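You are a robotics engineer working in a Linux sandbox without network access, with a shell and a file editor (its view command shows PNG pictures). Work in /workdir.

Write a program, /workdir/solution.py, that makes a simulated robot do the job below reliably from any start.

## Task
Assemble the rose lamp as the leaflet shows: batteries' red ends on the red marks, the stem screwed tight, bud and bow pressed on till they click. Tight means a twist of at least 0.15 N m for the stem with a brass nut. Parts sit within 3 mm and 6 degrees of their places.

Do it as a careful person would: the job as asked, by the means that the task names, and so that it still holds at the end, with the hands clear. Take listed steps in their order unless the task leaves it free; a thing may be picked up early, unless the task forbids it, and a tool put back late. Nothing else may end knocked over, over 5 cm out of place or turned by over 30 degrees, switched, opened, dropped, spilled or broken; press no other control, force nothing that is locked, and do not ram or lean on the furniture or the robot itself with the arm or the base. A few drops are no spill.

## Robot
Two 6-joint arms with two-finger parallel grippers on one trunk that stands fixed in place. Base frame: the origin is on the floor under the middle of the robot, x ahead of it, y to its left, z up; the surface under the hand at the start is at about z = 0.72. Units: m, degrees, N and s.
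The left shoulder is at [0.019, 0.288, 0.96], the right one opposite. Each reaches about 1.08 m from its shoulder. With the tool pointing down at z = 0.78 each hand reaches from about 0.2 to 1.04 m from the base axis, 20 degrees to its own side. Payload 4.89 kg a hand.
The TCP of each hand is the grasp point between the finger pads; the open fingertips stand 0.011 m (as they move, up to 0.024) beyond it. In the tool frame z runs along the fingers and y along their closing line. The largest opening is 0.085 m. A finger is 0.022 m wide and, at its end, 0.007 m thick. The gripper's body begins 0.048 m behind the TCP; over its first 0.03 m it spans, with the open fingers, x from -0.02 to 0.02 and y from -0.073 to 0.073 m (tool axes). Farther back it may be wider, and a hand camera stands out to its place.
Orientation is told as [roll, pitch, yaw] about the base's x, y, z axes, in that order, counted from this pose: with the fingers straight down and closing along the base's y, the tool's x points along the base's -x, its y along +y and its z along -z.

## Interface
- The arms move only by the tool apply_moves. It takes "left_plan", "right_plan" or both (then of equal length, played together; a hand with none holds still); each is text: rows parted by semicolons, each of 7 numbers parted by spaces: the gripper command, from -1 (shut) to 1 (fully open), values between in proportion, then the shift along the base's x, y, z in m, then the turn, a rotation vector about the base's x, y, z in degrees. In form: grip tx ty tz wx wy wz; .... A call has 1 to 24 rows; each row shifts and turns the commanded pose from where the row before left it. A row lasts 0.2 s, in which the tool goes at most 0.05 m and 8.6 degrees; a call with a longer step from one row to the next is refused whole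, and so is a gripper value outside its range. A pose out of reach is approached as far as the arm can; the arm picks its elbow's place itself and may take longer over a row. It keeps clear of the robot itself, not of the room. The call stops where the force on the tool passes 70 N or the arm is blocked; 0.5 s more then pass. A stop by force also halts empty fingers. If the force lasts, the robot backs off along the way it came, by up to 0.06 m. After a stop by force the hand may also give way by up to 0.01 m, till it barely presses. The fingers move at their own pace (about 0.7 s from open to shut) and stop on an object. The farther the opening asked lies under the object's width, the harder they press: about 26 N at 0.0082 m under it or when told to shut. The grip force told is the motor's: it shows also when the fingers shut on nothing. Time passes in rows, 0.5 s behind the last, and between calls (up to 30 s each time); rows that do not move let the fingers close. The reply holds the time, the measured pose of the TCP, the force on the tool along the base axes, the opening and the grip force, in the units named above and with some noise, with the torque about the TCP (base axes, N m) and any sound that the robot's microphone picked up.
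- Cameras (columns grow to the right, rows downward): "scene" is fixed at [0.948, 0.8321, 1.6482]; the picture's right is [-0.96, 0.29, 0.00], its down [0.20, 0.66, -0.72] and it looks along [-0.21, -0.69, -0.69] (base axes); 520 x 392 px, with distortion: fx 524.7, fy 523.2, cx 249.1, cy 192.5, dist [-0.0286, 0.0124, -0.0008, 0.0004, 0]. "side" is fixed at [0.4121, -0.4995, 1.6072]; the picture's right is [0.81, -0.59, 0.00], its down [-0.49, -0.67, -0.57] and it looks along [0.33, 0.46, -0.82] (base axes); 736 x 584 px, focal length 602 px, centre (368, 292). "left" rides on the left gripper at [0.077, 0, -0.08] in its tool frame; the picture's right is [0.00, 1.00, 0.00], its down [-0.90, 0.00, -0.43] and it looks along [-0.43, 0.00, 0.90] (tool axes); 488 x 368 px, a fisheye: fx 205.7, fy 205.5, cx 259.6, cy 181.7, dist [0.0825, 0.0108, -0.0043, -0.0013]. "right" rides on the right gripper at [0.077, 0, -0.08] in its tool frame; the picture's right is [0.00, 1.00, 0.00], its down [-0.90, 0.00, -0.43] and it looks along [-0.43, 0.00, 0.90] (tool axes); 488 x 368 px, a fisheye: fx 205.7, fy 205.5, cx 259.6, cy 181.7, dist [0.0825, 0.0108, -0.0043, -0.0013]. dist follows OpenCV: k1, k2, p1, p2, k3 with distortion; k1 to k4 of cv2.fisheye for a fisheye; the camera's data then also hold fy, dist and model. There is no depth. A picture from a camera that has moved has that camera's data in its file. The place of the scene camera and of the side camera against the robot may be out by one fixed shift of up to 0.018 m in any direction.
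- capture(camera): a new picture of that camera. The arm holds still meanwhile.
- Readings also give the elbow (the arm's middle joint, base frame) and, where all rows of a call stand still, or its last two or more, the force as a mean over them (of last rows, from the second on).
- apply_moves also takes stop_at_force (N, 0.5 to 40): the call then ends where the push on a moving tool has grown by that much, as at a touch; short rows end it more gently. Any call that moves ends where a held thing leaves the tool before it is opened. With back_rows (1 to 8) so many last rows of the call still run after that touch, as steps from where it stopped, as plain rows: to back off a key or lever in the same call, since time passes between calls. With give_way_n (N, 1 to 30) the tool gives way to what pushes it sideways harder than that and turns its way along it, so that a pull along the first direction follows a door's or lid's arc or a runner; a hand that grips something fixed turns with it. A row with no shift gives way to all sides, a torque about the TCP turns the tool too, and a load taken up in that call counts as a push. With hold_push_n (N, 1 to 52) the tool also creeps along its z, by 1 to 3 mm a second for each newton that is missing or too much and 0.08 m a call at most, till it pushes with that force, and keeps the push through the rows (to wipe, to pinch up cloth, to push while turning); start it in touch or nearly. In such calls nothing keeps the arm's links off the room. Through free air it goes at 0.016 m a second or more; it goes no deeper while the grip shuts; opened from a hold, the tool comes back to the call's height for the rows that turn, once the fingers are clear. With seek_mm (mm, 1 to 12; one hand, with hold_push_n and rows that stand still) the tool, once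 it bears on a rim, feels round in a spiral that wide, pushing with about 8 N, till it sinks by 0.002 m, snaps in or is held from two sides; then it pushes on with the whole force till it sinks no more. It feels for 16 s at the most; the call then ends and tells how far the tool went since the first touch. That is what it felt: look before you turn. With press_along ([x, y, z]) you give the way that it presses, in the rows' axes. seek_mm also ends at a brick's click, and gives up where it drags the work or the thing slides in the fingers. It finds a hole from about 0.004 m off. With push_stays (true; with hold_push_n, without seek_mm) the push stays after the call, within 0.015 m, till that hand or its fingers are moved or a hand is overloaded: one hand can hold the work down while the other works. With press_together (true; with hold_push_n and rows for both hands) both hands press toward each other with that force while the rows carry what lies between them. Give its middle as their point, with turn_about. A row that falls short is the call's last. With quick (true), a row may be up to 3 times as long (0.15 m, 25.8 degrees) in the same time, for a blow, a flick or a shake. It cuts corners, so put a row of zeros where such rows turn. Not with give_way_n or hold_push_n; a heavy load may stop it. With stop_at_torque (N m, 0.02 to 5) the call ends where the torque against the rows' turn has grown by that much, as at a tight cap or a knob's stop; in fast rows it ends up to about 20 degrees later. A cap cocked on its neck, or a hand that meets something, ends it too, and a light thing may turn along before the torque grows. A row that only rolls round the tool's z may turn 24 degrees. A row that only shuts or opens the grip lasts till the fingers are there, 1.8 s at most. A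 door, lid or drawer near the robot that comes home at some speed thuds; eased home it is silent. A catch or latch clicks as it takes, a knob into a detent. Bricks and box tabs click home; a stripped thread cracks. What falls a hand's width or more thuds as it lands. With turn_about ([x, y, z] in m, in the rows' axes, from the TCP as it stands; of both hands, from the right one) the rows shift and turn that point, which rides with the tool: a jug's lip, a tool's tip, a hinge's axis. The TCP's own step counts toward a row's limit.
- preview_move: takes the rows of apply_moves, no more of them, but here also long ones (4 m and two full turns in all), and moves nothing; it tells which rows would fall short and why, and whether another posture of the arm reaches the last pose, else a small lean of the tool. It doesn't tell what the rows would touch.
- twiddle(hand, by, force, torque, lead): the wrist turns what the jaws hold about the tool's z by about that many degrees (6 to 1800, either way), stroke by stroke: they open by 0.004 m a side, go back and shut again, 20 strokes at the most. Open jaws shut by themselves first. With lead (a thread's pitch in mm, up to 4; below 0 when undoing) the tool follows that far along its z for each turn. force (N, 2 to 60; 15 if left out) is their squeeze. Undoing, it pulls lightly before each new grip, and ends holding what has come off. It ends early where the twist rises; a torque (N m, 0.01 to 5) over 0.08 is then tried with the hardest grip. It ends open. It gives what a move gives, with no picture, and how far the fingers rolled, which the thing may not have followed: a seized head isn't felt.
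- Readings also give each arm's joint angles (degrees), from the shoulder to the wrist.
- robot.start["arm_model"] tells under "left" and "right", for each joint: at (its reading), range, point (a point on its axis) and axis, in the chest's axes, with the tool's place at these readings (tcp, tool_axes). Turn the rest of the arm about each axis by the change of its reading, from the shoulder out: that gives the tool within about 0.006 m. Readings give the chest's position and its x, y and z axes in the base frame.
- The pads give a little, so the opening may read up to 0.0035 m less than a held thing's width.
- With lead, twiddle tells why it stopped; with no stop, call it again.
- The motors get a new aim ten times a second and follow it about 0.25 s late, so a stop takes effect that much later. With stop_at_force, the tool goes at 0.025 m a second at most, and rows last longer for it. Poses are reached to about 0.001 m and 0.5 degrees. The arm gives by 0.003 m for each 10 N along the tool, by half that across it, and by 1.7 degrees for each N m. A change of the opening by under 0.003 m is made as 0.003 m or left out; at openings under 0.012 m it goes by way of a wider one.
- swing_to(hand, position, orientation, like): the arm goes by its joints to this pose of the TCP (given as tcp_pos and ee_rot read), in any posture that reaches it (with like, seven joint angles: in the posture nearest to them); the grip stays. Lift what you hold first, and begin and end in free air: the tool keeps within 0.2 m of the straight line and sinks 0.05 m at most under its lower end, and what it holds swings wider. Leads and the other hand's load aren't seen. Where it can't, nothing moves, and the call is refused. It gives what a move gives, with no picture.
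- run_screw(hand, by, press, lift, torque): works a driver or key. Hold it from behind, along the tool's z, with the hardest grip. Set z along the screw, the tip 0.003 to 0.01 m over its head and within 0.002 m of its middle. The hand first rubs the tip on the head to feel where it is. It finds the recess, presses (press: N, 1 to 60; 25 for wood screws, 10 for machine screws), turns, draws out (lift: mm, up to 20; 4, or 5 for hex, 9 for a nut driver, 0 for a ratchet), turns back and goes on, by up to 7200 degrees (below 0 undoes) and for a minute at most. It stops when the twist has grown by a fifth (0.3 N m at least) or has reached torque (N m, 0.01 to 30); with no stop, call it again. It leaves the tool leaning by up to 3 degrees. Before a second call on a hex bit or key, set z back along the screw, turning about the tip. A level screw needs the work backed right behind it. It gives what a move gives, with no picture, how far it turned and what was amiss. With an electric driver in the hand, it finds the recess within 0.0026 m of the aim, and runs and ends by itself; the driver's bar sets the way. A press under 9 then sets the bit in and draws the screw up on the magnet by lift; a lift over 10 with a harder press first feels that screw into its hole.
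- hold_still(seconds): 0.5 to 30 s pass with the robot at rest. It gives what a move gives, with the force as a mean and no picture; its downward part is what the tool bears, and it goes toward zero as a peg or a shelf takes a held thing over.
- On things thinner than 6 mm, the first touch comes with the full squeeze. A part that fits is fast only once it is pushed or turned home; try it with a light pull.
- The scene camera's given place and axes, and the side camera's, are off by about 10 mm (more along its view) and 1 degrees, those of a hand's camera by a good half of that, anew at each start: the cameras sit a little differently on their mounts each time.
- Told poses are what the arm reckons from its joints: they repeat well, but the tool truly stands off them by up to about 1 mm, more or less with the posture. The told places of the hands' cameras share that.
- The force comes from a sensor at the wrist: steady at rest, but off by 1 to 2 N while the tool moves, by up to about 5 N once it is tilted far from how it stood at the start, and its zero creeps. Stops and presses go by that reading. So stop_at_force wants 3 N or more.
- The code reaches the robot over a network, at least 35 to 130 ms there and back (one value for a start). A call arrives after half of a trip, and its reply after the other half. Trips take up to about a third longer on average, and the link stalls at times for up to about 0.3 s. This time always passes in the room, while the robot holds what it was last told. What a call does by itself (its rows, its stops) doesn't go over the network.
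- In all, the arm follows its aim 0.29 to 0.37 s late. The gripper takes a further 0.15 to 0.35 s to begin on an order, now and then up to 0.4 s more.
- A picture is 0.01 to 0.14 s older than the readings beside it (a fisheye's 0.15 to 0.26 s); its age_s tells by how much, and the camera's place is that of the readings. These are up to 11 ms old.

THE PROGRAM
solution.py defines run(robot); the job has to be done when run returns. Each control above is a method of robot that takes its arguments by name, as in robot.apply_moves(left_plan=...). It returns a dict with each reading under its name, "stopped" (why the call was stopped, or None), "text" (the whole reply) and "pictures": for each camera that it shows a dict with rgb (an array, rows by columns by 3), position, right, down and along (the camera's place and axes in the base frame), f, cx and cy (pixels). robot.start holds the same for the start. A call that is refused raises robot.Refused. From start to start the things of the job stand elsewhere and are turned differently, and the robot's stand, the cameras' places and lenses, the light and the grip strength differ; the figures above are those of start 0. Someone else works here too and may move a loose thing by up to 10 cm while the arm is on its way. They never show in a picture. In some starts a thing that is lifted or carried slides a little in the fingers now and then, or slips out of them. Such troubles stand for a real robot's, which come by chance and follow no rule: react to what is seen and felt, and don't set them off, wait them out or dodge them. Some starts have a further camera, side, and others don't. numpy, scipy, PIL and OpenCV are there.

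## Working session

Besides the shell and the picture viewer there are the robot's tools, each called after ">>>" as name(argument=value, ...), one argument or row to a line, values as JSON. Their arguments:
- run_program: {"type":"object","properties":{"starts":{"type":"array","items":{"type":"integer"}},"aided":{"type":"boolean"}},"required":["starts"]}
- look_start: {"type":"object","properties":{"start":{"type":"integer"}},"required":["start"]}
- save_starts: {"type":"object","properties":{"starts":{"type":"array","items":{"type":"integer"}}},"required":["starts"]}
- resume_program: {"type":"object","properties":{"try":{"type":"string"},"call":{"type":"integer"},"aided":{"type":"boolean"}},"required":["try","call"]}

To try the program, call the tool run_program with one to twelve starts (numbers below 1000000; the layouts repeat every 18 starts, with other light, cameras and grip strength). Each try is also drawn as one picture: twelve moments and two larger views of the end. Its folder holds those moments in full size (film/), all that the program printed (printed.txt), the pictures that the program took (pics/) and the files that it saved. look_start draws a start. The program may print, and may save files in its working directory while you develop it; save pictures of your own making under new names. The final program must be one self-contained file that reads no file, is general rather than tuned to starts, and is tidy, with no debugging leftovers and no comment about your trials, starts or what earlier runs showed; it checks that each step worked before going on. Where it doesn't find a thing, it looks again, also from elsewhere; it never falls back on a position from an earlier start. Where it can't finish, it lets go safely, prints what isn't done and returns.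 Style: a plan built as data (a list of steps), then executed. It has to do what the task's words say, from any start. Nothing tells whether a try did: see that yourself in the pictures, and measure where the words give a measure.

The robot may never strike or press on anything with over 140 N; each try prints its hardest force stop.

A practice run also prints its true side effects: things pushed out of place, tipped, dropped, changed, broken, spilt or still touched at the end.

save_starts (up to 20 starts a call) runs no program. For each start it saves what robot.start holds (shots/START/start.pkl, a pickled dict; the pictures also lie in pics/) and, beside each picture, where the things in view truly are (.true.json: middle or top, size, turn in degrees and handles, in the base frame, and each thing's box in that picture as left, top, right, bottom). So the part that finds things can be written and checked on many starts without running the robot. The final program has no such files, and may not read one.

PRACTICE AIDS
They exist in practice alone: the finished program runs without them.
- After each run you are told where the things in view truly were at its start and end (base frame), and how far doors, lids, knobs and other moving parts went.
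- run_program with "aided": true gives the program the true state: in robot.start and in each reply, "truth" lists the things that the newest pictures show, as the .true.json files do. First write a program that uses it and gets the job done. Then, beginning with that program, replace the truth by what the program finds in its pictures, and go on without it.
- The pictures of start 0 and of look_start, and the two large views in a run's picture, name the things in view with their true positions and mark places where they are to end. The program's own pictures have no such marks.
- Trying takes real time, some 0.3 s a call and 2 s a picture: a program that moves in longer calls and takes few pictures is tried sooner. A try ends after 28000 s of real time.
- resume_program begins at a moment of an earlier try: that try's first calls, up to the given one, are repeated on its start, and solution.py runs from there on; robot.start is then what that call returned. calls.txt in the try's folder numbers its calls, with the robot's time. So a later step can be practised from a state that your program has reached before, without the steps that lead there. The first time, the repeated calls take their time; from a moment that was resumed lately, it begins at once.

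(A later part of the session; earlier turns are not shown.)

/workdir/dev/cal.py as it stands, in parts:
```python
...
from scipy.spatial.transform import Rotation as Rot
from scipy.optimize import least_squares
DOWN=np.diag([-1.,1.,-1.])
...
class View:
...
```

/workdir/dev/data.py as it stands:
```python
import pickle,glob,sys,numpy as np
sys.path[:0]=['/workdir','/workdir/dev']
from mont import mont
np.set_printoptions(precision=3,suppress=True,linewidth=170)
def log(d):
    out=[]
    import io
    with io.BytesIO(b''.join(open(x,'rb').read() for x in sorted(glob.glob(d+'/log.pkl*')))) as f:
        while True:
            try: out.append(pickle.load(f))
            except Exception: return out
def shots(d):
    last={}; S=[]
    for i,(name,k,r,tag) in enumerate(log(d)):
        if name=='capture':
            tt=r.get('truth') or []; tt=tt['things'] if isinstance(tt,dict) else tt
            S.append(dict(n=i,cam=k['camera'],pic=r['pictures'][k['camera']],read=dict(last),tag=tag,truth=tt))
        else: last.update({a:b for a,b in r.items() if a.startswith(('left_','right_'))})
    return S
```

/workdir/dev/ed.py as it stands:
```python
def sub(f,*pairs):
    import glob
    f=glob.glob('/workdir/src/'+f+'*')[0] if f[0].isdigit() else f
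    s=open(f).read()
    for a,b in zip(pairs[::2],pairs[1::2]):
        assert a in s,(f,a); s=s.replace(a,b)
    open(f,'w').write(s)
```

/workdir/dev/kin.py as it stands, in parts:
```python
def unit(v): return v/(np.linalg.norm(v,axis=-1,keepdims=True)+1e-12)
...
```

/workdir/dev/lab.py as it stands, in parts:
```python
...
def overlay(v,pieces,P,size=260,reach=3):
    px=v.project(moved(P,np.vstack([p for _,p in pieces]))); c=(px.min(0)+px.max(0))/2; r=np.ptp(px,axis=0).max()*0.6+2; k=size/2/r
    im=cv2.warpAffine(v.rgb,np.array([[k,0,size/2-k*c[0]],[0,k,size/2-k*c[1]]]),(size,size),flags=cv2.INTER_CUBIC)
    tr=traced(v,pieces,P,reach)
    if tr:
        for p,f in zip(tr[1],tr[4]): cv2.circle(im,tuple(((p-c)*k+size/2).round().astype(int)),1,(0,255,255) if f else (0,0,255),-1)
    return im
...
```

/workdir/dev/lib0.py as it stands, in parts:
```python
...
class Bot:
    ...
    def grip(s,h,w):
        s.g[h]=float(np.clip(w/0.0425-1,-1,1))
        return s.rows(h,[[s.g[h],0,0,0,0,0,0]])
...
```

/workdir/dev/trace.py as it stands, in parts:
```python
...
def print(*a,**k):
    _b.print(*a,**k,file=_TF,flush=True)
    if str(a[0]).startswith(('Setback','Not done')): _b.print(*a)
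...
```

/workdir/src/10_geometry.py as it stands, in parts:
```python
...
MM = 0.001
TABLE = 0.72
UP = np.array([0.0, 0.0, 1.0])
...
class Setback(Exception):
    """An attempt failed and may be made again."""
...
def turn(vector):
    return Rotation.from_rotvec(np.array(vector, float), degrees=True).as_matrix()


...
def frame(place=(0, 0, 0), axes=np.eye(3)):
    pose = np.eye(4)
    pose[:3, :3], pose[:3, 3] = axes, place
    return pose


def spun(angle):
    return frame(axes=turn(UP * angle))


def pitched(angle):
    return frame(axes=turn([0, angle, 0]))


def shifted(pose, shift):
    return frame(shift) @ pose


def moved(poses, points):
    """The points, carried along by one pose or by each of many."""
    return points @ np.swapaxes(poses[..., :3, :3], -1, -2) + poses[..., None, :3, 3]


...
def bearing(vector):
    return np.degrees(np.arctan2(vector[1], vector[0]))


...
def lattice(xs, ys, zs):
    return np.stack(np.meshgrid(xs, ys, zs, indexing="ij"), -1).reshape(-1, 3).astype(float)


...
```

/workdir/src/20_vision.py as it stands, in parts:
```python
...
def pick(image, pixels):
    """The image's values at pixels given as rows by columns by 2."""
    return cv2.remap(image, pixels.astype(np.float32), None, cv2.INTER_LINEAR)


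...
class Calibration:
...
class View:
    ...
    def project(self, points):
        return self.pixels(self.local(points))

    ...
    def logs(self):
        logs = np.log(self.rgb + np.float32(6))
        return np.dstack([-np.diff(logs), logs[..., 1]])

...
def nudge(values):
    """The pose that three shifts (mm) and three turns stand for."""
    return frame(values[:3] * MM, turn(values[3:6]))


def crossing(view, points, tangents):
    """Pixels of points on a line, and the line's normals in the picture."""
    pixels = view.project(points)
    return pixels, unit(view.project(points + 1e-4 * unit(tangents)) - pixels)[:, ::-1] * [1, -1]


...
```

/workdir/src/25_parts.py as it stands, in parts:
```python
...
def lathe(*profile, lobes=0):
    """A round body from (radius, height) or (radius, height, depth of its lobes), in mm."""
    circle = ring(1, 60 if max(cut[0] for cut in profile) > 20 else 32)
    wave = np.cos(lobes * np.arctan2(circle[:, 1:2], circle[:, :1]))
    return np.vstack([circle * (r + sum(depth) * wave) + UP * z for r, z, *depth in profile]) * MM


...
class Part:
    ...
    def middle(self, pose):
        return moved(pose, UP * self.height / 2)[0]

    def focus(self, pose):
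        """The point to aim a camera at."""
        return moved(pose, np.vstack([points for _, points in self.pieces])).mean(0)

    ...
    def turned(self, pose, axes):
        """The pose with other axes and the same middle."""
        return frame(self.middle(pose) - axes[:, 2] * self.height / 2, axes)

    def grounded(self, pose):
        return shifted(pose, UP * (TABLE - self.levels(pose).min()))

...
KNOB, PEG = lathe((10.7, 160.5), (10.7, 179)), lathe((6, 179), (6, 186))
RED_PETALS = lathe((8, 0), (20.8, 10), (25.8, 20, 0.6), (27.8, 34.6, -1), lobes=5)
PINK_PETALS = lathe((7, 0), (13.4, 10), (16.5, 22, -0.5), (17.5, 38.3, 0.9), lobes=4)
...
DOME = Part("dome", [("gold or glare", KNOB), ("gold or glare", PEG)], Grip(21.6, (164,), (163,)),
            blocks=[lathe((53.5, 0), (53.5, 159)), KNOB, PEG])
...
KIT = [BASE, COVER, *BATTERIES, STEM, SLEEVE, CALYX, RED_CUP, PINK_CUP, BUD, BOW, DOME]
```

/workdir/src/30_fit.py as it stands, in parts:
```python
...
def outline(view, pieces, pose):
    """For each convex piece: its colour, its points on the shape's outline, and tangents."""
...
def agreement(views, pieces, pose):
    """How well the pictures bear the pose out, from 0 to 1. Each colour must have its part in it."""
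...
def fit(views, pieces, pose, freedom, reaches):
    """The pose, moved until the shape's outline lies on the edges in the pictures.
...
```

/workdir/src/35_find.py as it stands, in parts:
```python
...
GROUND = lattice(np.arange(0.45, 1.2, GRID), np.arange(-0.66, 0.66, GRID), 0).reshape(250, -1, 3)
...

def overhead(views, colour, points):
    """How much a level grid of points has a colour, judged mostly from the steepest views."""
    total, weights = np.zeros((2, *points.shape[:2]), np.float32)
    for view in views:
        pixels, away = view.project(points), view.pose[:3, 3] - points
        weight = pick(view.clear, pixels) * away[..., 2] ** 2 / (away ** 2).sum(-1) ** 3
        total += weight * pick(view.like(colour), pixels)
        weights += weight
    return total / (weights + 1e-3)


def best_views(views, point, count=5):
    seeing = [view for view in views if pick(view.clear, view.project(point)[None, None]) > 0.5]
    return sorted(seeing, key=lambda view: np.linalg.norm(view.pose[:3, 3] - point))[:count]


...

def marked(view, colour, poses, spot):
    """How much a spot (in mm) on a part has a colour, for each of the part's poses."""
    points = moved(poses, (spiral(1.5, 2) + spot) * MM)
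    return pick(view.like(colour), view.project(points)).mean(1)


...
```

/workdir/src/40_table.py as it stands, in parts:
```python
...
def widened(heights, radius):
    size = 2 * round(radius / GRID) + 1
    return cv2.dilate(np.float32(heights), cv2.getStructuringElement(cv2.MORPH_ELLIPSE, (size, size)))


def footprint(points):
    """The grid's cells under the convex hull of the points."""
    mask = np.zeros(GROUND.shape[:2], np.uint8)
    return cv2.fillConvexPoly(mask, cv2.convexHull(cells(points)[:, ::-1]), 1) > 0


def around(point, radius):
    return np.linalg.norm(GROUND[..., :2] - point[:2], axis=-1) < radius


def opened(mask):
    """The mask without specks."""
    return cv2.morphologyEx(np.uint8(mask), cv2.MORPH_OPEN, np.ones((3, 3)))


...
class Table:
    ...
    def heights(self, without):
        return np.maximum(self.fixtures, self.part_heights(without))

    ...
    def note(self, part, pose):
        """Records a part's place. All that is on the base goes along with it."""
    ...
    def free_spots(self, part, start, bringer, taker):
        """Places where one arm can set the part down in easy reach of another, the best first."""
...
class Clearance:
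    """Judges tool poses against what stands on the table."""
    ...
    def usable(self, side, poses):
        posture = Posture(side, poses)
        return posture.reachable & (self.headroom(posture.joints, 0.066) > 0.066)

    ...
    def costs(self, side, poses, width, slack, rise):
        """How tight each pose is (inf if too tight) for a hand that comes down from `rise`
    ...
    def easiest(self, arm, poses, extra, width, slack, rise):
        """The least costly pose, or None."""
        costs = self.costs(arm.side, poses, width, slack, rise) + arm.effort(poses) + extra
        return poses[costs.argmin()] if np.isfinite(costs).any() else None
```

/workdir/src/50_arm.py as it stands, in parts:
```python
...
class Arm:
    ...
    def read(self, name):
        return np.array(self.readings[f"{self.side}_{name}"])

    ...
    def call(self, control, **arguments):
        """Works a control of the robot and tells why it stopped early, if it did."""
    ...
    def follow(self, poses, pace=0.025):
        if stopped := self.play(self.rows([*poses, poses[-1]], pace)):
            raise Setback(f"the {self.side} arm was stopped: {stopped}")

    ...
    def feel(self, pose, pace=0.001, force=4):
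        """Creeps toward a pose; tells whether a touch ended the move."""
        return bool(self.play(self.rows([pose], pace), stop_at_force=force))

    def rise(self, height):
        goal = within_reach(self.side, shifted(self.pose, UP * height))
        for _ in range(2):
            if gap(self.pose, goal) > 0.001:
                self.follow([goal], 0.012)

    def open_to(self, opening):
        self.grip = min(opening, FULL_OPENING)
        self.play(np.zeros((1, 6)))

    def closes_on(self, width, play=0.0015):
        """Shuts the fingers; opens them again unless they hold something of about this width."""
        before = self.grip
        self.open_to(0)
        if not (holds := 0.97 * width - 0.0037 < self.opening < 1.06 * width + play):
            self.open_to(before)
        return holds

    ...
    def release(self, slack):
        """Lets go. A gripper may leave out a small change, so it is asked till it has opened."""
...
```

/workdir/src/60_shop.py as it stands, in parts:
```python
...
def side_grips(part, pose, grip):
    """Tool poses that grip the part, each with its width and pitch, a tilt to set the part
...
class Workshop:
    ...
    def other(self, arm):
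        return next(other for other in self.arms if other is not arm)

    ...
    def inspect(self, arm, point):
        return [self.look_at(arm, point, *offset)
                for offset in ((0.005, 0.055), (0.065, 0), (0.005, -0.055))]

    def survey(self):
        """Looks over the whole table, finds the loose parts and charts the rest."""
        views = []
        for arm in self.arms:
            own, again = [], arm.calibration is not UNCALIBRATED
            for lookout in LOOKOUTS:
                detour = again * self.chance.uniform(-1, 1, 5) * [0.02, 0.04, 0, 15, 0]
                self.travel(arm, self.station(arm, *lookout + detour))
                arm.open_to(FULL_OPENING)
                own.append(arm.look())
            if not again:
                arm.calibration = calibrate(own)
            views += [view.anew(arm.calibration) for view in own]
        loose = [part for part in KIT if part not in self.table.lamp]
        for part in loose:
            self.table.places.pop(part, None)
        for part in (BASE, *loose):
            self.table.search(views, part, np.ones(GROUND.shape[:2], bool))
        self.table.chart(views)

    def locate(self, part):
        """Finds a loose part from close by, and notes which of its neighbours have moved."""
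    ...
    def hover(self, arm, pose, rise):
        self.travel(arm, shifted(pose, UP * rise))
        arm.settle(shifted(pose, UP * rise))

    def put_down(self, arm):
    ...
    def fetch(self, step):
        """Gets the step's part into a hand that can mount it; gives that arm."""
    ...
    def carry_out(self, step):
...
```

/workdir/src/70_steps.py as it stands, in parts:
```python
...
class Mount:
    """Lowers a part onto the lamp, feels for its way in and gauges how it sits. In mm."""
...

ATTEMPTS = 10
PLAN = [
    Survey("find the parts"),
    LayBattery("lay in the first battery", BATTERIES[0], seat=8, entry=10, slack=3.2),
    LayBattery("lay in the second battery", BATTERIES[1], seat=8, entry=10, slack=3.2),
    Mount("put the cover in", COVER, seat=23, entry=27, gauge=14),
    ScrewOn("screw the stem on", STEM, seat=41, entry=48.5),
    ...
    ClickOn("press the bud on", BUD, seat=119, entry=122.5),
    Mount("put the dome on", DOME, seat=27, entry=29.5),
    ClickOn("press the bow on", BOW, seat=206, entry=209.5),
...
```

View /workdir/v/a.png

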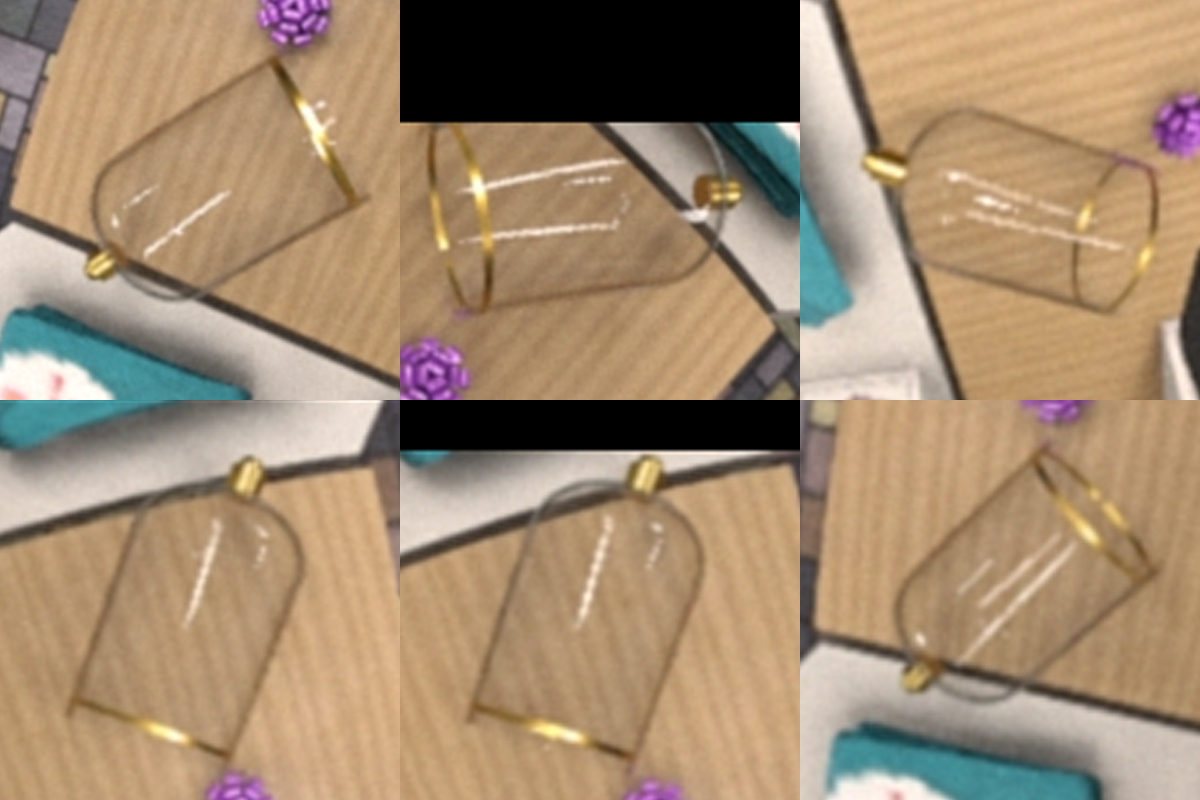

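```bash
cd /workdir; ./py - <<'E'
from ed import sub
sub('25','''RED_PETALS =''','''GLASS = lathe((52, 0), (52, 118), (47.5, 136), (37, 149), (20, 158))
RED_PETALS =''')
sub('10','from scipy.optimize import least_squares','from scipy.optimize import least_squares, minimize')
sub('35','''def marked(view''','''def fallen_dome(views, allowed):
    """The pose of a dome that lies on its side: a thin dark outline that starts at a gold knob."""
    lying = pitched(90) @ frame(-DOME.focus(frame()))
    lines = {view: cv2.morphologyEx(view.logs[..., 2], cv2.MORPH_BLACKHAT, np.ones((7, 7))) for view in views}
    lines = {view: cv2.GaussianBlur(np.clip(5 * dark - 0.4, 0, 1), (0, 0), 1) for view, dark in lines.items()}

    def placed(values, knob):
        return frame(knob + [*values[:2] * MM, 0]) @ spun(values[2]) @ lying

    def miss(values, knob):
        pose, shares = placed(values, knob), [np.zeros(50)]
        for view in best_views(views, knob, 3):
            for _, points, *_ in outline(view, [(None, GLASS)], pose):
                shares.append(pick(lines[view], view.project(moved(pose, points))[None])[0])
        return -np.concatenate(shares).mean()

    level, best, found = GROUND + UP * (TABLE + 0.0535), 0.3, None
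    gold = cv2.blur(overhead(views, "gold or glare", level), (5, 5)) * allowed
    for _ in range(8):
        knob = level[np.unravel_index(gold.argmax(), gold.shape)]
        gold[np.linalg.norm(level - knob, axis=-1) < 0.04] = 0
        guess = min(lattice(0, 0, range(0, 360, 3)), key=lambda values: miss(values, knob))
        simplex = guess + np.vstack([np.zeros(3), np.diag([4, 4, 2])])
        result = minimize(miss, guess, (knob,), "Nelder-Mead", tol=0.1, options={"initial_simplex": simplex})
        print(knob, result.x, result.fun)
        if -result.fun > best:
            best, found = -result.fun, placed(result.x, knob)
    return found


def marked(view''')
E
cat > dev/e29.py <<'E'
from lab import *
V=[View(p,t,o,Calibration(m,w)) for p,t,o,m,w in pickle.load(open('dev/dome_views.pkl','rb'))]
print(len(V)); ims=[]
for W in (V[:3],V[3:]):
    t=time.time(); P=fallen_dome(W,np.ones(GROUND.shape[:2],bool)); print(time.time()-t)
    if P is None: continue
    print(DOME.middle(P),bearing(P[:3,2])); B=best_views(W,DOME.focus(P),3); Q=fit(B,DOME.pieces,P,[0,1],(4,3)); print(DOME.middle(Q),[agreement([v],DOME.pieces,P) for v in B],[agreement([v],DOME.pieces,Q) for v in B])
    ims.append(np.hstack([overlay(v,[('dark',GLASS)]+DOME.pieces,P,400) for v in B]))
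cv2.imwrite('v/a.png',np.vstack(ims)[...,::-1])
E
./py dev/e29.py
```

```text
17
[ 0.978 -0.15   0.773] [  5.626   0.382 258.316] -0.18702556339461163
[ 0.96  -0.051  0.773] [ -0.191   5.491 128.073] -0.16957927070841672
[ 0.714 -0.621  0.773] [ 16.207  59.406 232.885] -0.24084320521009567
[ 0.672 -0.627  0.773] [ -8.571  -1.55  180.821] -0.29765171293991644
[ 0.732 -0.657  0.773] [ 14.691   9.979 312.546] -0.19524481921483827
[0.993 0.045 0.773] [ -0.83    3.406 147.682] -0.16246426617236515
[ 0.975 -0.198  0.773] [  0.013  -0.178 235.738] -0.2053205235150103
[ 1.059 -0.165  0.773] [-22.162  -7.381 215.175] -0.19279983765769435
0.7955636978149414
[0.726 0.204 0.773] [  7.961  -3.156 312.688] -0.1813419181104087
[0.726 0.285 0.773] [  3.052   3.867 270.384] -0.2471692980068508
[ 0.666 -0.627  0.773] [-22.767  24.257 334.48 ] -0.21476314247863942
[ 0.987 -0.213  0.773] [  7.716  -0.329 143.008] -0.20457913395125857
[ 0.711 -0.627  0.773] [ -0.05    1.304 331.657] -0.14766375620248137
[0.783 0.204 0.773] [ -0.982  -1.855 289.541] -0.1662742188248286
[ 0.951 -0.195  0.773] [-12.155   3.845   3.086] -0.16210524903413584
[ 0.975 -0.162  0.773] [-6.76   0.421 89.901] -0.15510435337938955
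1.7532877922058105Traceback (most recent call last):
  File "/workdir/dev/e29.py", line 9, in <module>
    cv2.imwrite('v/a.png',np.vstack(ims)[...,::-1])
                          ~~~~~~~~~^^^^^
    return _nx.concatenate(arrs, 0, dtype=dtype, casting=casting)
           ~~~~~~~~~~~~~~~^^^^^^^^^^^^^^^^^^^^^^^^^^^^^^^^^^^^^^^
ValueError: need at least one array to concatenate
```

View /workdir/v/a.png

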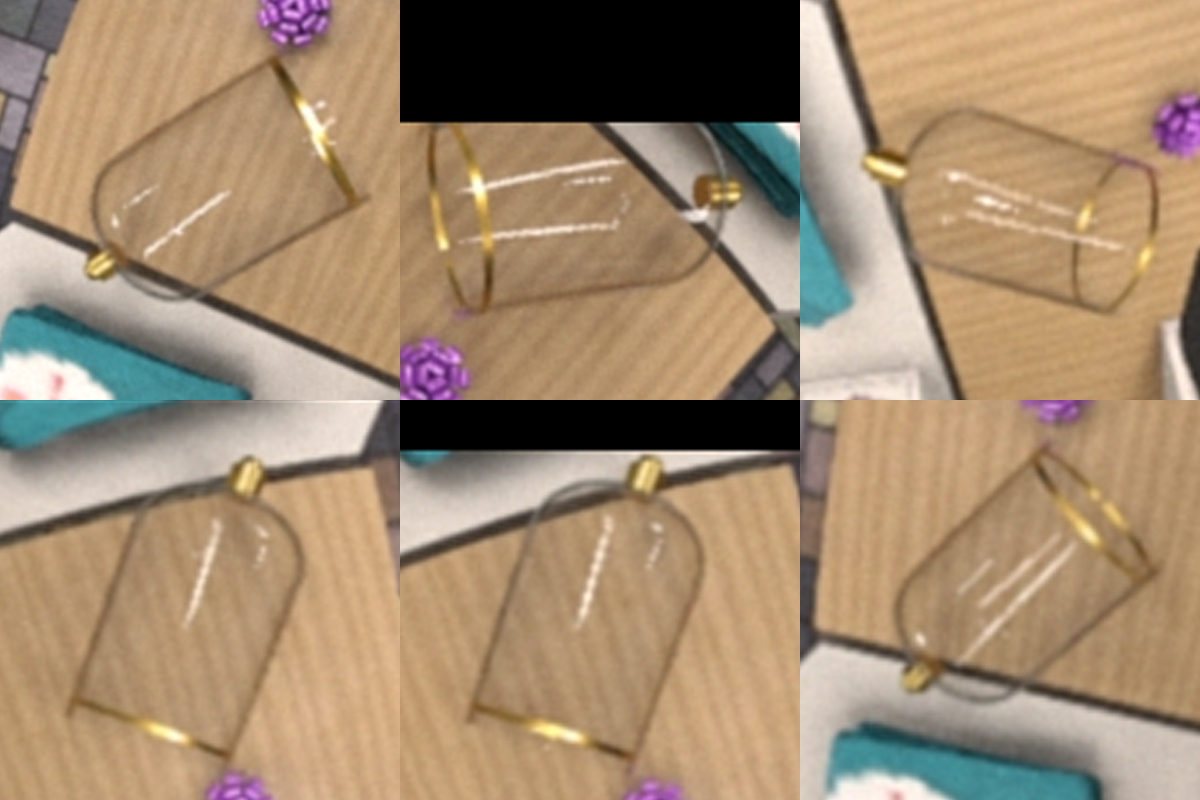

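```bash
cd /workdir; ./py - <<'E'
from ed import sub
sub('35','''    gold = cv2.blur(overhead(views, "gold or glare", level), (5, 5)) * allowed
    for _ in range(8):''','''    gold = overhead(views, "gold", level)
    gold = (cv2.blur(gold, (7, 7)) - cv2.blur(gold, (15, 15))) * allowed
    for _ in range(12):''')
E
./py dev/e29.py
```

```text
17
[ 0.801 -0.201  0.773] [  2.521   0.409 168.106] -0.21062048526415042
[ 0.702 -0.522  0.773] [ -1.407  -0.896 235.938] -0.3613106261042485
[0.861 0.309 0.773] [  0.985   1.408 257.863] -0.1651272517628791
[ 0.954 -0.105  0.773] [ 1.215 14.86  15.376] -0.21709512863185518
[ 1.116 -0.282  0.773] [-11.928  -0.207 294.93 ] -0.21479356517689374
[ 0.798 -0.39   0.773] [-10.296   3.216  59.63 ] -0.22922237372010382
[ 1.02  -0.024  0.773] [ -9.928   1.24  127.444] -0.19244383666397213
[ 0.948 -0.276  0.773] [ -1.235   8.245 251.771] -0.18715044823924495
[ 0.975 -0.24   0.773] [ 12.478  -1.669 181.04 ] -0.21031642040665788
[ 1.137 -0.198  0.773] [-7.564 19.702 40.44 ] -0.19237722388122253
[0.945 0.513 0.773] [-13.104 -10.552 184.979] -0.28733154317272475
[0.945 0.426 0.773] [ 16.935  21.545 236.332] -0.2688890016472419
1.4109537601470947
[ 0.747 -0.454  0.773] -124.06186030194901
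[ 0.747 -0.454  0.773] [np.float64(0.20260879778082283), np.float64(0.21387220030009865), np.float64(0.17704541974436244)] [np.float64(0.21099186362366454), np.float64(0.23068569136239192), np.float64(0.16211829422354648)]
[0.729 0.288 0.773] [ -0.161   2.06  270.251] -0.24687688916853953
[0.732 0.207 0.773] [  4.094  -3.693 314.241] -0.18183268403581157
[0.783 0.204 0.773] [ -0.982  -1.855 289.541] -0.1662742188248286
[0.783 0.282 0.773] [  2.196   1.85  293.714] -0.21178662179981705
[0.939 0.552 0.773] [ -2.274  14.366 258.085] -0.3232064927724423
[ 0.702 -0.522  0.773] [ -1.695  -2.089 235.835] -0.3550230842108514
[0.939 0.438 0.773] [  6.917   0.806 228.419] -0.272630145840454
[ 0.795 -0.186  0.773] [  3.794   8.57  179.981] -0.1926557268972079
[ 1.197 -0.189  0.773] [ 1.656  0.266 18.645] -0.15765673323116308
[ 0.945 -0.093  0.773] [-24.985  -9.955 137.641] -0.20042515138407196
[0.696 0.414 0.773] [ 1.319 -1.445 29.606] -0.26795710197780664
[ 1.179 -0.339  0.773] [  0.883  -8.509 316.821] -0.1951620825189721
2.3415966033935547
[ 0.747 -0.455  0.773] -124.16471693110645
[ 0.747 -0.455  0.773] [np.float64(0.20423936486103503), np.float64(0.22712929874499196), np.float64(0.44271494350255797)] [np.float64(0.19810910738774296), np.float64(0.22701189217036216), np.float64(0.44430310907723297)]
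```

View /workdir/v/a.png

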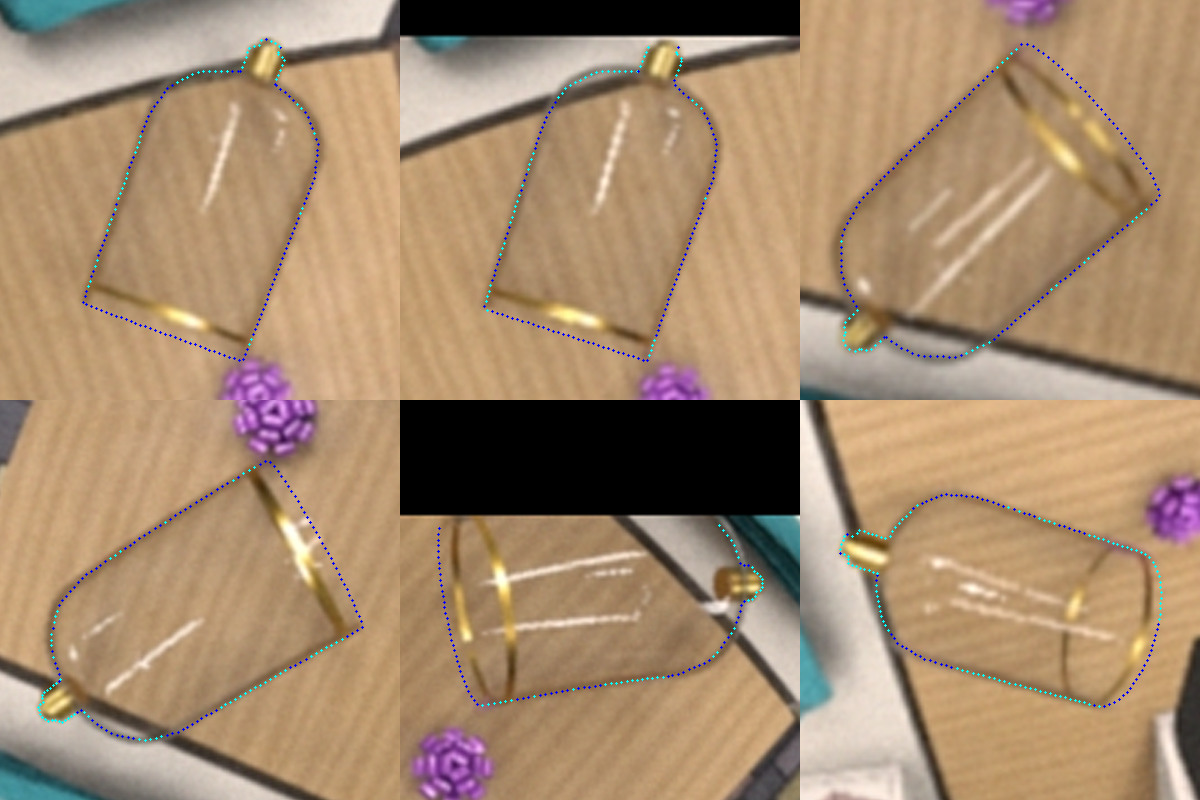

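```bash
cd /workdir; ./py - <<'E'
from ed import sub
import re
s=open('src/35_find.py').read(); a=s.index('def fallen_dome'); b=s.index('def marked(view')
s=s[:a]+'''def glass_line(views, pose):
    """How plainly a thin dark line runs along the dome's outline, from -1 to 1."""
    depths = [np.zeros(50)]
    for view in views:
        for _, points, tangents, _ in outline(view, [("glass", GLASS)], pose):
            pixels, normals = crossing(view, moved(pose, points), tangents @ pose[:3, :3].T)
            shades = pick(view.logs, pixels + np.arange(-4, 5)[:, None, None] * normals)[..., 2]
            depths.append(np.minimum(shades[:2].mean(0), shades[-2:].mean(0)) - shades[3:6].mean(0))
    return np.tanh(np.concatenate(depths) / 0.08).mean()


def fallen_dome(views, allowed):
    """The pose of a dome that lies on its side with its knob over an allowed cell, or None."""
    def placed(values):
        return frame([*values[:2] * MM, level]) @ spun(values[2]) @ pitched(90) @ frame(-DOME.focus(frame()))

    def miss(values):
        return -glass_line(seeing, placed(values))

    level, best, found = TABLE + DOME.points[:, 0].max(), 0.1, None
    gold = overhead(views, "gold", GROUND + UP * level)
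    gold = (cv2.blur(gold, (7, 7)) - cv2.blur(gold, (15, 15))) * allowed
    for _ in range(12):
        knob = GROUND[np.unravel_index(gold.argmax(), gold.shape)] + UP * level
        gold[around(knob, 0.03)], seeing = 0, best_views(views, knob, 3)
        guess = min(lattice(*knob[:2] / MM, range(0, 360, 2)), key=miss)
        simplex = guess + 3 * np.eye(4, 3)
        result = minimize(miss, guess, method="Nelder-Mead", tol=0.1, options={"initial_simplex": simplex})
        print(result.x, result.fun)
        if -result.fun > best:
            best, found = -result.fun, placed(result.x)
    return found


'''+s[b:]
t=open('src/40_table.py').read(); a=t.index('def around'); b=t.index('def opened')
s=s.replace('def overhead(',t[a:b]+'def overhead('); open('src/40_table.py','w').write(t[:a]+t[b:]); open('src/35_find.py','w').write(s)
sub('25','lathe((52, 0), (52, 118), (47.5, 136), (37, 149), (20, 158))','lathe((52.5, 8), (52.5, 121), (48.5, 137), (38, 151), (20, 159))')
sub('60','''    def survey(self):
        """Looks over the whole table, finds the loose parts and charts the rest."""
        views = []
''','''    def look_round(self):
        """Pictures of the whole table. The first ones also serve to calibrate the cameras."""
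        views = []
''','''for view in own]
        loose = [part for part in KIT if part not in self.table.lamp]
''','''for view in own]
        return views

    def survey(self):
        """Finds the loose parts and charts the rest of the table."""
        views, loose = self.look_round(), [part for part in KIT if part not in self.table.lamp]
''')
sub('70','''ATTEMPTS = 10''','''class PutDome(Mount):
    """A dome that has fallen over is stood up first."""

    def do(self, shop):
        if DOME not in shop.table.places:
            pose = fallen_dome(shop.look_round(), widened(shop.table.top, 0.09))
            if pose is not None:
                shop.table.note(DOME, pose)
                knob = DOME.focus(pose)
                closer = fallen_dome(shop.inspect(shop.nearest(knob), knob), around(knob, 0.1))
                if closer is not None:
                    self.tip_up(shop, closer)
        super().do(shop)

    def tip_up(self, shop, pose):
        """Raises the knob in an arc, while the table bears the rim."""
        axis, width = unit(np.cross(pose[:3, 2], UP)), DOME.grip.width * MM
        stages = [DOME.turned(pose, turn(axis * angle) @ pose[:3, :3]) for angle in range(0, 91, 5)]
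        arc = np.array([DOME.grounded(stage) for stage in stages]) @ np.linalg.inv(pose)
        tools, *_, costs = map(np.array, zip(*side_grips(DOME, pose, DOME.grip)))
        clearance, nearest = Clearance(shop.table, [DOME]), shop.nearest(pose[:3, 3])
        for arm in nearest, shop.other(nearest):
            ways = [clearance.costs(arm.side, arc @ tool, width, 0.02, 0).max() for tool in tools]
            if (tool := clearance.easiest(arm, tools, costs + ways, width, 0.02, 0.05)) is not None:
                break
        else:
            raise Setback("no hand can get at the fallen dome")
        arm.open_to(width + 0.02)
        shop.hover(arm, tool, 0.05)
        if not arm.feel(tool, 0.002, 5) and arm.closes_on(width):
            arm.follow(arc @ arm.pose, 0.01)
            arm.open_to(width + 0.02)
            shop.table.note(DOME, arc[-1] @ pose)
        arm.rise(0.07)


ATTEMPTS = 10''','''    Mount("put the dome on"''','''    PutDome("put the dome on"''')
E
./py dev/e29.py | cut -c1-100
```

```text
17
[ 809.572 -201.505   90.146] 0.11024059581995556
[ 703.281 -520.731  236.233] -0.1723668944645059
[861.349 310.213 313.756] -0.020570348673596174
[ 953.987 -107.27   269.536] 0.04329704837509969
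[1102.348 -279.908   92.578] 0.06622952735716575
[ 791.471 -378.541  195.798] 0.11645618287713094
[1023.38   -24.004  262.383] -0.029853926171586682
[ 947.182 -275.826  274.358] 0.04747110212579194
[1121.824 -316.94   134.861] 0.11421921139006452
[ 975.489 -242.356  272.473] 0.02232943204342358
[1135.398 -192.56    12.706] 0.14289109314118106
[ 976.484 -269.388  272.398] 0.07187108077428636
2.2839813232421875
[ 0.749 -0.452  0.773] -123.76669406876329
[ 0.746 -0.454  0.773] [np.float64(0.14495558437429104), np.float64(0.17193755083331827), np.float64
[730.118 288.506 270.416] 0.11445035678684233
[732.411 201.236  83.664] 0.11531065551228348
[779.052 204.157  85.997] 0.13099821586707436
[783.474 276.872 178.455] 0.15387201549917556
[939.326 556.485 295.317] 0.13316746988902473
[ 700.949 -524.072  236.135] -0.2259811724679066
[938.014 440.329  91.703] 0.10279042474387157
[ 797.533 -185.565   94.45 ] 0.14716962765953767
[1197.325 -189.106  263.912] 0.11891760644407824
[940.125 -93.11  273.449] 0.08447151273016042
[696.071 415.502 359.007] 0.14551779684379793
[1163.194 -339.259   91.366] -0.04184754764197401
2.7416434288024902
[ 0.747 -0.455  0.773] -123.86527570301652
[ 0.747 -0.455  0.773] [np.float64(0.2195308686083176), np.float64(0.21438105838387891), np.float64(
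```

```bash
cd /workdir; cat > dev/e30.py <<'E'
from lab import *
import lab
V=[View(p,t,o,Calibration(m,w)) for p,t,o,m,w in pickle.load(open('dev/dome_views.pkl','rb'))]
P=frame([0.7008,-0.524,0.7735])@spun(236)@pitched(90)@frame(-DOME.focus(frame())); B=best_views(V,DOME.focus(P),6)
def f(x):
    lab.GLASS=lathe((x[0],x[1]),(x[2],121),(x[3],137),(x[4],151),(x[5],159)); return -glass_line(B,P@nudge(np.r_[x[6:9],x[9:11]/3,0]))
x=np.array([52.5,8,52.5,48.5,38,20,0,0,0,0,0.]); print(f(x))
r=minimize(f,x,method='Nelder-Mead',options=dict(initial_simplex=x+1.5*np.eye(12,11),maxfev=1500)); print(r.x,r.fun)
E
./py dev/e30.py
```

```text
-0.24237015563412997
[50.302 12.147 50.116 48.423 35.718 18.145 -0.641  0.955 -1.973  2.326  2.779] -0.5121066278817034
```

```bash
cd /workdir; ./py - <<'E'
from ed import sub
sub('25','lathe((52.5, 8), (52.5, 121), (48.5, 137), (38, 151), (20, 159))','lathe((50.2, 10), (50.2, 119), (48, 135), (36, 149), (18, 157))')
E
./py dev/e29.py | cut -c1-100 | awk '$NF<-0.02 || /float/'; sed -i '/print(result.x/d' src/35_find.py
cat > dev/x.py <<'E'

class _Topple:
    words='topple'
    def do(s,shop):
        st=PLAN[11]; shop.put_down(shop.fetch(st)); arm=shop.fetch(st); T=shop.table; hold=arm.load.hold
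        spots=T.free_spots(DOME,arm.pose[:3,3],arm,arm); best=None
        for spot in spots:
            for a in shop.chance.permutation(24)*15:
                ax=spun(a)[:3,1]; P=DOME.grounded(frame(spot,turn(ax*50)@(arm.pose@hold)[:3,:3])); end=DOME.grounded(frame(spot+spun(a)[:3,0]*0.03,turn(ax*90)))
                under=footprint(moved(end,DOME.points)); tool=P@np.linalg.inv(hold)
                if (T.heights(())[under]<TABLE+0.001).all() and not widened(~T.top,0.02)[under].any() and Clearance(T).usable(arm.side,tool[None])[0]: best=tool; break
            if best is not None: break
        if best is None: raise Setback('scenario: no room')
        shop.hover(arm,best,0.03); arm.feel(shifted(best,-UP*0.003),0.003); arm.release(0.03); arm.call(arm.robot.hold_still,seconds=4); arm.rise(0.05); print('TOPPLED')
Mount.do=lambda s,shop: shop.locate(s.part)
ATTEMPTS=4
PLAN0=list(PLAN)
def _run(robot):
    shop=Workshop(robot)
    for st in [PLAN[0]]+[_Topple(),PLAN[11]]*2:
        if not shop.carry_out(st): break
        print('Done:',st.words)
E
./mk dev/x.py
```

```text
[ 700.13  -523.334  235.543] -0.4856553894095745
[ 789.769 -390.211   57.046] -0.02116270822847836
[1019.546  -27.733  263.378] -0.05876421817067317
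[ 0.747 -0.455  0.773] -124.4574049029576
[ 0.747 -0.456  0.773] [np.float64(0.21004239410798617), np.float64(0.21904800974155328), np.float64
[ 699.452 -523.03   235.337] -0.47840454745811956
[1162.39  -336.419   90.265] -0.07551258304872545
[ 0.747 -0.455  0.773] -124.66255290096785
[ 0.748 -0.456  0.773] [np.float64(0.23690164230970118), np.float64(0.23358547992674844), np.float64
```

>>> run_program(
  starts=[16,3,10],
  aided=true,
)

```text
start 16: the program ran to its end; ended at 664 s after 345 calls; force stops 0; side effects: none; picture: runs/052_start16/film.png
truly, at the start (base frame, m): round lamp base middle [0.753, 0.07, 0.745], turned 179.0 degrees; white battery with a red end middle [0.595, 0.382, 0.727], turned -125.0 degrees; white battery with a red end middle [0.618, 0.196, 0.727], turned 86.0 degrees; moss green cover middle [0.831, -0.18, 0.729], turned 70.0 degrees; sleeve with two leaves middle [0.902, 0.413, 0.737], turned -34.0 degrees; pale green calyx middle [0.777, 0.36, 0.738], turned 98.0 degrees; wide red petal cup middle [0.646, 0.106, 0.74], turned -144.0 degrees; narrow pink petal cup middle [0.697, 0.394, 0.739], turned 101.0 degrees; clear dome middle [0.676, -0.204, 0.813], turned -94.0 degrees; stem with a brass nut middle [0.591, 0.274, 0.728], turned -169.0 degrees; cream light bud middle [0.83, 0.273, 0.729], turned 81.0 degrees; purple rosette bow middle [0.691, -0.101, 0.732], turned 150.0 degrees; gold grooved post middle [0.735, 0.455, 0.812], turned -180.0 degrees; yellow posy middle [0.68, 0.455, 0.754], turned -90.0 degrees; white name card middle [0.62, 0.495, 0.745], turned -90.0 degrees; folded teal t-shirt middle [0.7, -0.422, 0.751], turned -89.0 degrees
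truly, at the end (base frame, m): round lamp base middle [0.753, 0.07, 0.745], turned 179.0 degrees; white battery with a red end middle [0.595, 0.382, 0.727], turned -125.0 degrees; white battery with a red end middle [0.618, 0.196, 0.727], turned 86.0 degrees; moss green cover middle [0.831, -0.18, 0.729], turned 70.0 degrees; sleeve with two leaves middle [0.902, 0.413, 0.737], turned -34.0 degrees; pale green calyx middle [0.777, 0.36, 0.738], turned 98.0 degrees; wide red petal cup middle [0.646, 0.106, 0.74], turned -144.0 degrees; narrow pink petal cup middle [0.697, 0.394, 0.739], turned 101.0 degrees; clear dome middle [0.615, -0.147, 0.813], turned -65.0 degrees; stem with a brass nut middle [0.591, 0.274, 0.728], turned -169.0 degrees; cream light bud middle [0.83, 0.273, 0.729], turned 81.0 degrees; purple rosette bow middle [0.691, -0.101, 0.732], turned 150.0 degrees; folded teal t-shirt middle [0.7, -0.422, 0.751], turned -89.0 degrees; folded teal t-shirt middle [0.704, -0.429, 0.73], turned -91.0 degrees
Setback at 'topple': scenario: no room.
Setback at 'topple': scenario: no room.
Setback at 'topple': scenario: no room.
Setback at 'topple': scenario: no room.
Traceback (most recent call last):
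  File "solution.py", line 1882, in g
    try: after(r,*a,**k)
         ~~~~~^^^^^^^^^^
  File "solution.py", line 1896, in <lambda>
    _wrap(Workshop,'carry_out',lambda r,s,st:(_pickle.dump(_state(s),open('state%d.pkl'%PLAN.index(st),'wb')),_say('== t',_R.time,'real %.0f cpu %.0f'%(_time.time()-_T0,_time.process_time()))))
                                                                                        ~~~~~~~~~~^^^^
ValueError: <<run_path>._Topple object at 0x7f0703d0a7b0> is not in list

start 3: the program ran to its end; ended at 646 s after 370 calls; force stops 0; side effects: none; picture: runs/052_start3/film.png
truly, at the start (base frame, m): round lamp base middle [0.82, -0.01, 0.745], turned -109.0 degrees; white battery with a red end middle [0.711, -0.162, 0.727], turned 75.0 degrees; white battery with a red end middle [0.779, -0.146, 0.727], turned -129.0 degrees; moss green cover middle [0.944, -0.27, 0.729], turned -9.0 degrees; sleeve with two leaves middle [0.647, 0.045, 0.737], turned -81.0 degrees; pale green calyx middle [0.664, 0.162, 0.728], turned -175.0 degrees; wide red petal cup middle [0.774, 0.164, 0.747], turned 100.0 degrees; narrow pink petal cup middle [0.879, 0.178, 0.739], turned -43.0 degrees; clear dome middle [0.729, -0.273, 0.813], turned -87.0 degrees; stem with a brass nut middle [0.664, 0.285, 0.728], turned 156.0 degrees; cream light bud middle [0.868, 0.35, 0.729], turned 166.0 degrees; purple rosette bow middle [0.631, -0.144, 0.732], turned 159.0 degrees; gold grooved post middle [0.785, 0.355, 0.812], turned -180.0 degrees; yellow posy middle [0.73, 0.355, 0.754], turned -90.0 degrees; gold grooved post middle [0.785, 0.435, 0.812], turned -180.0 degrees; yellow posy middle [0.73, 0.435, 0.754], turned -90.0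 degrees
truly, at the end (base frame, m): round lamp base middle [0.82, -0.01, 0.745], turned -109.0 degrees; white battery with a red end middle [0.711, -0.162, 0.727], turned 75.0 degrees; white battery with a red end middle [0.779, -0.146, 0.727], turned -129.0 degrees; moss green cover middle [0.944, -0.27, 0.729], turned -9.0 degrees; sleeve with two leaves middle [0.647, 0.045, 0.737], turned -81.0 degrees; pale green calyx middle [0.664, 0.162, 0.728], turned -175.0 degrees; wide red petal cup middle [0.774, 0.164, 0.747], turned 100.0 degrees; narrow pink petal cup middle [0.879, 0.178, 0.739], turned -43.0 degrees; clear dome middle [0.73, -0.226, 0.774], turned -81.0 degrees; stem with a brass nut middle [0.664, 0.285, 0.728], turned 156.0 degrees; cream light bud middle [0.868, 0.35, 0.729], turned 166.0 degrees; purple rosette bow middle [0.631, -0.144, 0.732], turned 159.0 degrees; folded teal t-shirt middle [0.75, -0.522, 0.751], turned -89.0 degrees; folded teal t-shirt middle [0.754, -0.529, 0.73], turned -91.0 degrees; pink flower crown middle [0.67, 0.6, 0.751], turned -90.0 degrees; white name card middle [0.67, 0.395, 0.745], turned -90.0 degrees
Traceback (most recent call last):
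  File "solution.py", line 1882, in g
    try: after(r,*a,**k)
         ~~~~~^^^^^^^^^^
  File "solution.py", line 1896, in <lambda>
    _wrap(Workshop,'carry_out',lambda r,s,st:(_pickle.dump(_state(s),open('state%d.pkl'%PLAN.index(st),'wb')),_say('== t',_R.time,'real %.0f cpu %.0f'%(_time.time()-_T0,_time.process_time()))))
                                                                                        ~~~~~~~~~~^^^^
ValueError: <<run_path>._Topple object at 0x7f46eeada7b0> is not in list
Setback at 'put the dome on': the dome was not found.
Setback at 'put the dome on': the dome was not found.
Setback at 'put the dome on': the dome was not found.
Setback at 'put the dome on': the dome was not found.

start 10: the program ran to its end; ended at 572 s after 321 calls; force stops 0; side effects: none; picture: runs/052_start10/film.png
truly, at the start (base frame, m): round lamp base middle [0.837, -0.147, 0.745], turned -101.0 degrees; white battery with a red end middle [0.772, -0.052, 0.727], turned 174.0 degrees; white battery with a red end middle [0.683, 0.003, 0.727], turned -25.0 degrees; moss green cover middle [0.843, -0.332, 0.729], turned -124.0 degrees; sleeve with two leaves middle [0.875, 0.092, 0.737], turned 166.0 degrees; pale green calyx middle [0.672, 0.042, 0.728], turned 162.0 degrees; wide red petal cup middle [0.658, 0.142, 0.737], turned -135.0 degrees; narrow pink petal cup middle [0.834, -0.023, 0.749], turned -6.0 degrees; clear dome middle [0.684, -0.381, 0.813], turned -85.0 degrees; stem with a brass nut middle [0.885, 0.183, 0.729], turned -130.0 degrees; cream light bud middle [0.626, -0.126, 0.729], turned -146.0 degrees; purple rosette bow middle [0.721, -0.272, 0.732], turned -73.0 degrees; gold grooved post middle [0.785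, 0.255, 0.812], turned -180.0 degrees; yellow posy middle [0.73, 0.255, 0.754], turned -90.0 degrees; white name card middle [0.67, 0.295, 0.745], turned -90.0 degrees; gold grooved post middle [0.785, 0.335, 0.812], turned -180.0 degrees
truly, at the end (base frame, m): round lamp base middle [0.837, -0.147, 0.745], turned -101.0 degrees; white battery with a red end middle [0.772, -0.052, 0.727], turned 174.0 degrees; white battery with a red end middle [0.683, 0.003, 0.727], turned -25.0 degrees; moss green cover middle [0.843, -0.332, 0.729], turned -124.0 degrees; sleeve with two leaves middle [0.875, 0.092, 0.737], turned 166.0 degrees; pale green calyx middle [0.672, 0.042, 0.728], turned 162.0 degrees; wide red petal cup middle [0.658, 0.142, 0.737], turned -135.0 degrees; narrow pink petal cup middle [0.834, -0.023, 0.749], turned -6.0 degrees; clear dome middle [0.917, -0.421, 0.813], turned -67.0 degrees; stem with a brass nut middle [0.885, 0.183, 0.729], turned -130.0 degrees; cream light bud middle [0.626, -0.126, 0.729], turned -146.0 degrees; purple rosette bow middle [0.721, -0.272, 0.732], turned -73.0 degrees; folded teal t-shirt middle [0.75, -0.622, 0.751], turned -89.0 degrees; pink flower crown middle [0.67, 0.5, 0.751], turned -90.0 degrees; gift box leaflet middle [1.034, -0.72, 0.853], turned -90.0 degrees; folded teal t-shirt middle [0.754, -0.629, 0.73], turned -91.0 degrees
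Setback at 'topple': scenario: no room.
Setback at 'topple': scenario: no room.
Setback at 'topple': scenario: no room.
Setback at 'topple': scenario: no room.
Traceback (most recent call last):
  File "solution.py", line 1882, in g
    try: after(r,*a,**k)
         ~~~~~^^^^^^^^^^
  File "solution.py", line 1896, in <lambda>
    _wrap(Workshop,'carry_out',lambda r,s,st:(_pickle.dump(_state(s),open('state%d.pkl'%PLAN.index(st),'wb')),_say('== t',_R.time,'real %.0f cpu %.0f'%(_time.time()-_T0,_time.process_time()))))
                                                                                        ~~~~~~~~~~^^^^
ValueError: <<run_path>._Topple object at 0x7f1ac7f927b0> is not in list
```

```bash
cd /workdir; ./keep 052; for d in runs/052_*; do echo "## $d"; grep "TOPPLED\|locate\|Setback\|>>\|Done" $d/trace.txt | sed 's/  */ /g' | cut -c1-130; done
```

```text
## runs/052_start10
Done: find the parts
 69 locate dome [ 0.6839 -0.3807 0.813 ] tilt 0 | err [-0.1 0.3 0. ] true tilt 0
 102 locate dome [ 0.6984 -0.382 0.813 ] tilt 0 | err [0.4 0. 0. ] true tilt 0
Setback at 'topple': scenario: no room.
 135 locate dome [ 0.7471 -0.3965 0.813 ] tilt 0 | err [ 0.1 -0.5 0. ] true tilt 0
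 168 locate dome [ 0.6672 -0.3426 0.813 ] tilt 0 | err [ 0.2 -0.6 0. ] true tilt 0
Setback at 'topple': scenario: no room.
 201 locate dome [ 0.6638 -0.4165 0.813 ] tilt 0 | err [-0.2 -0.5 0. ] true tilt 0
 234 locate dome [ 0.699 -0.3812 0.813 ] tilt 0 | err [ 0. -0.2 0. ] true tilt 0
Setback at 'topple': scenario: no room.
 267 locate dome [ 0.7471 -0.3954 0.813 ] tilt 0 | err [ 0.1 -0.4 0. ] true tilt 0
 300 locate dome [ 0.9177 -0.4201 0.813 ] tilt 0 | err [-0.3 -0.1 0. ] true tilt 0
Setback at 'topple': scenario: no room.
## runs/052_start16
Done: find the parts
 68 locate dome [ 0.6765 -0.2046 0.813 ] tilt 0 | err [ 0.5 -0.6 0. ] true tilt 0
 101 locate dome [ 0.6728 -0.1834 0.813 ] tilt 0 | err [ 0.8 -0.4 0. ] true tilt 0
Setback at 'topple': scenario: no room.
 139 locate dome [ 0.6244 -0.1984 0.813 ] tilt 0 | err [ 0.4 -0.4 0. ] true tilt 0
 176 locate dome [ 0.6145 -0.1478 0.813 ] tilt 0 | err [0.5 0.2 0. ] true tilt 0
Setback at 'topple': scenario: no room.
 214 locate dome [ 0.7611 -0.0537 0.813 ] tilt 0 | err [1.1 0.3 0. ] true tilt 0
 247 locate dome [ 0.7614 -0.0545 0.813 ] tilt 0 | err [ 0.4 -0.5 0. ] true tilt 0
Setback at 'topple': scenario: no room.
 285 locate dome [ 0.6726 -0.1842 0.813 ] tilt 0 | err [ 0.6 -0.2 0. ] true tilt 0
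 319 locate dome [ 0.6256 -0.1984 0.813 ] tilt 0 | err [ 0.6 -0.4 0. ] true tilt 0
Setback at 'topple': scenario: no room.
## runs/052_start3
Done: find the parts
 69 locate dome [ 0.73 -0.272 0.813] tilt 0 | err [1. 1. 0.] true tilt 0
 102 locate dome [ 0.7293 -0.2721 0.813 ] tilt 0 | err [1.3 0.9 0. ] true tilt 0
TOPPLED
Done: topple
Setback at 'put the dome on': the dome was not found.
Setback at 'put the dome on': the dome was not found.
Setback at 'put the dome on': the dome was not found.
Setback at 'put the dome on': the dome was not found.
```

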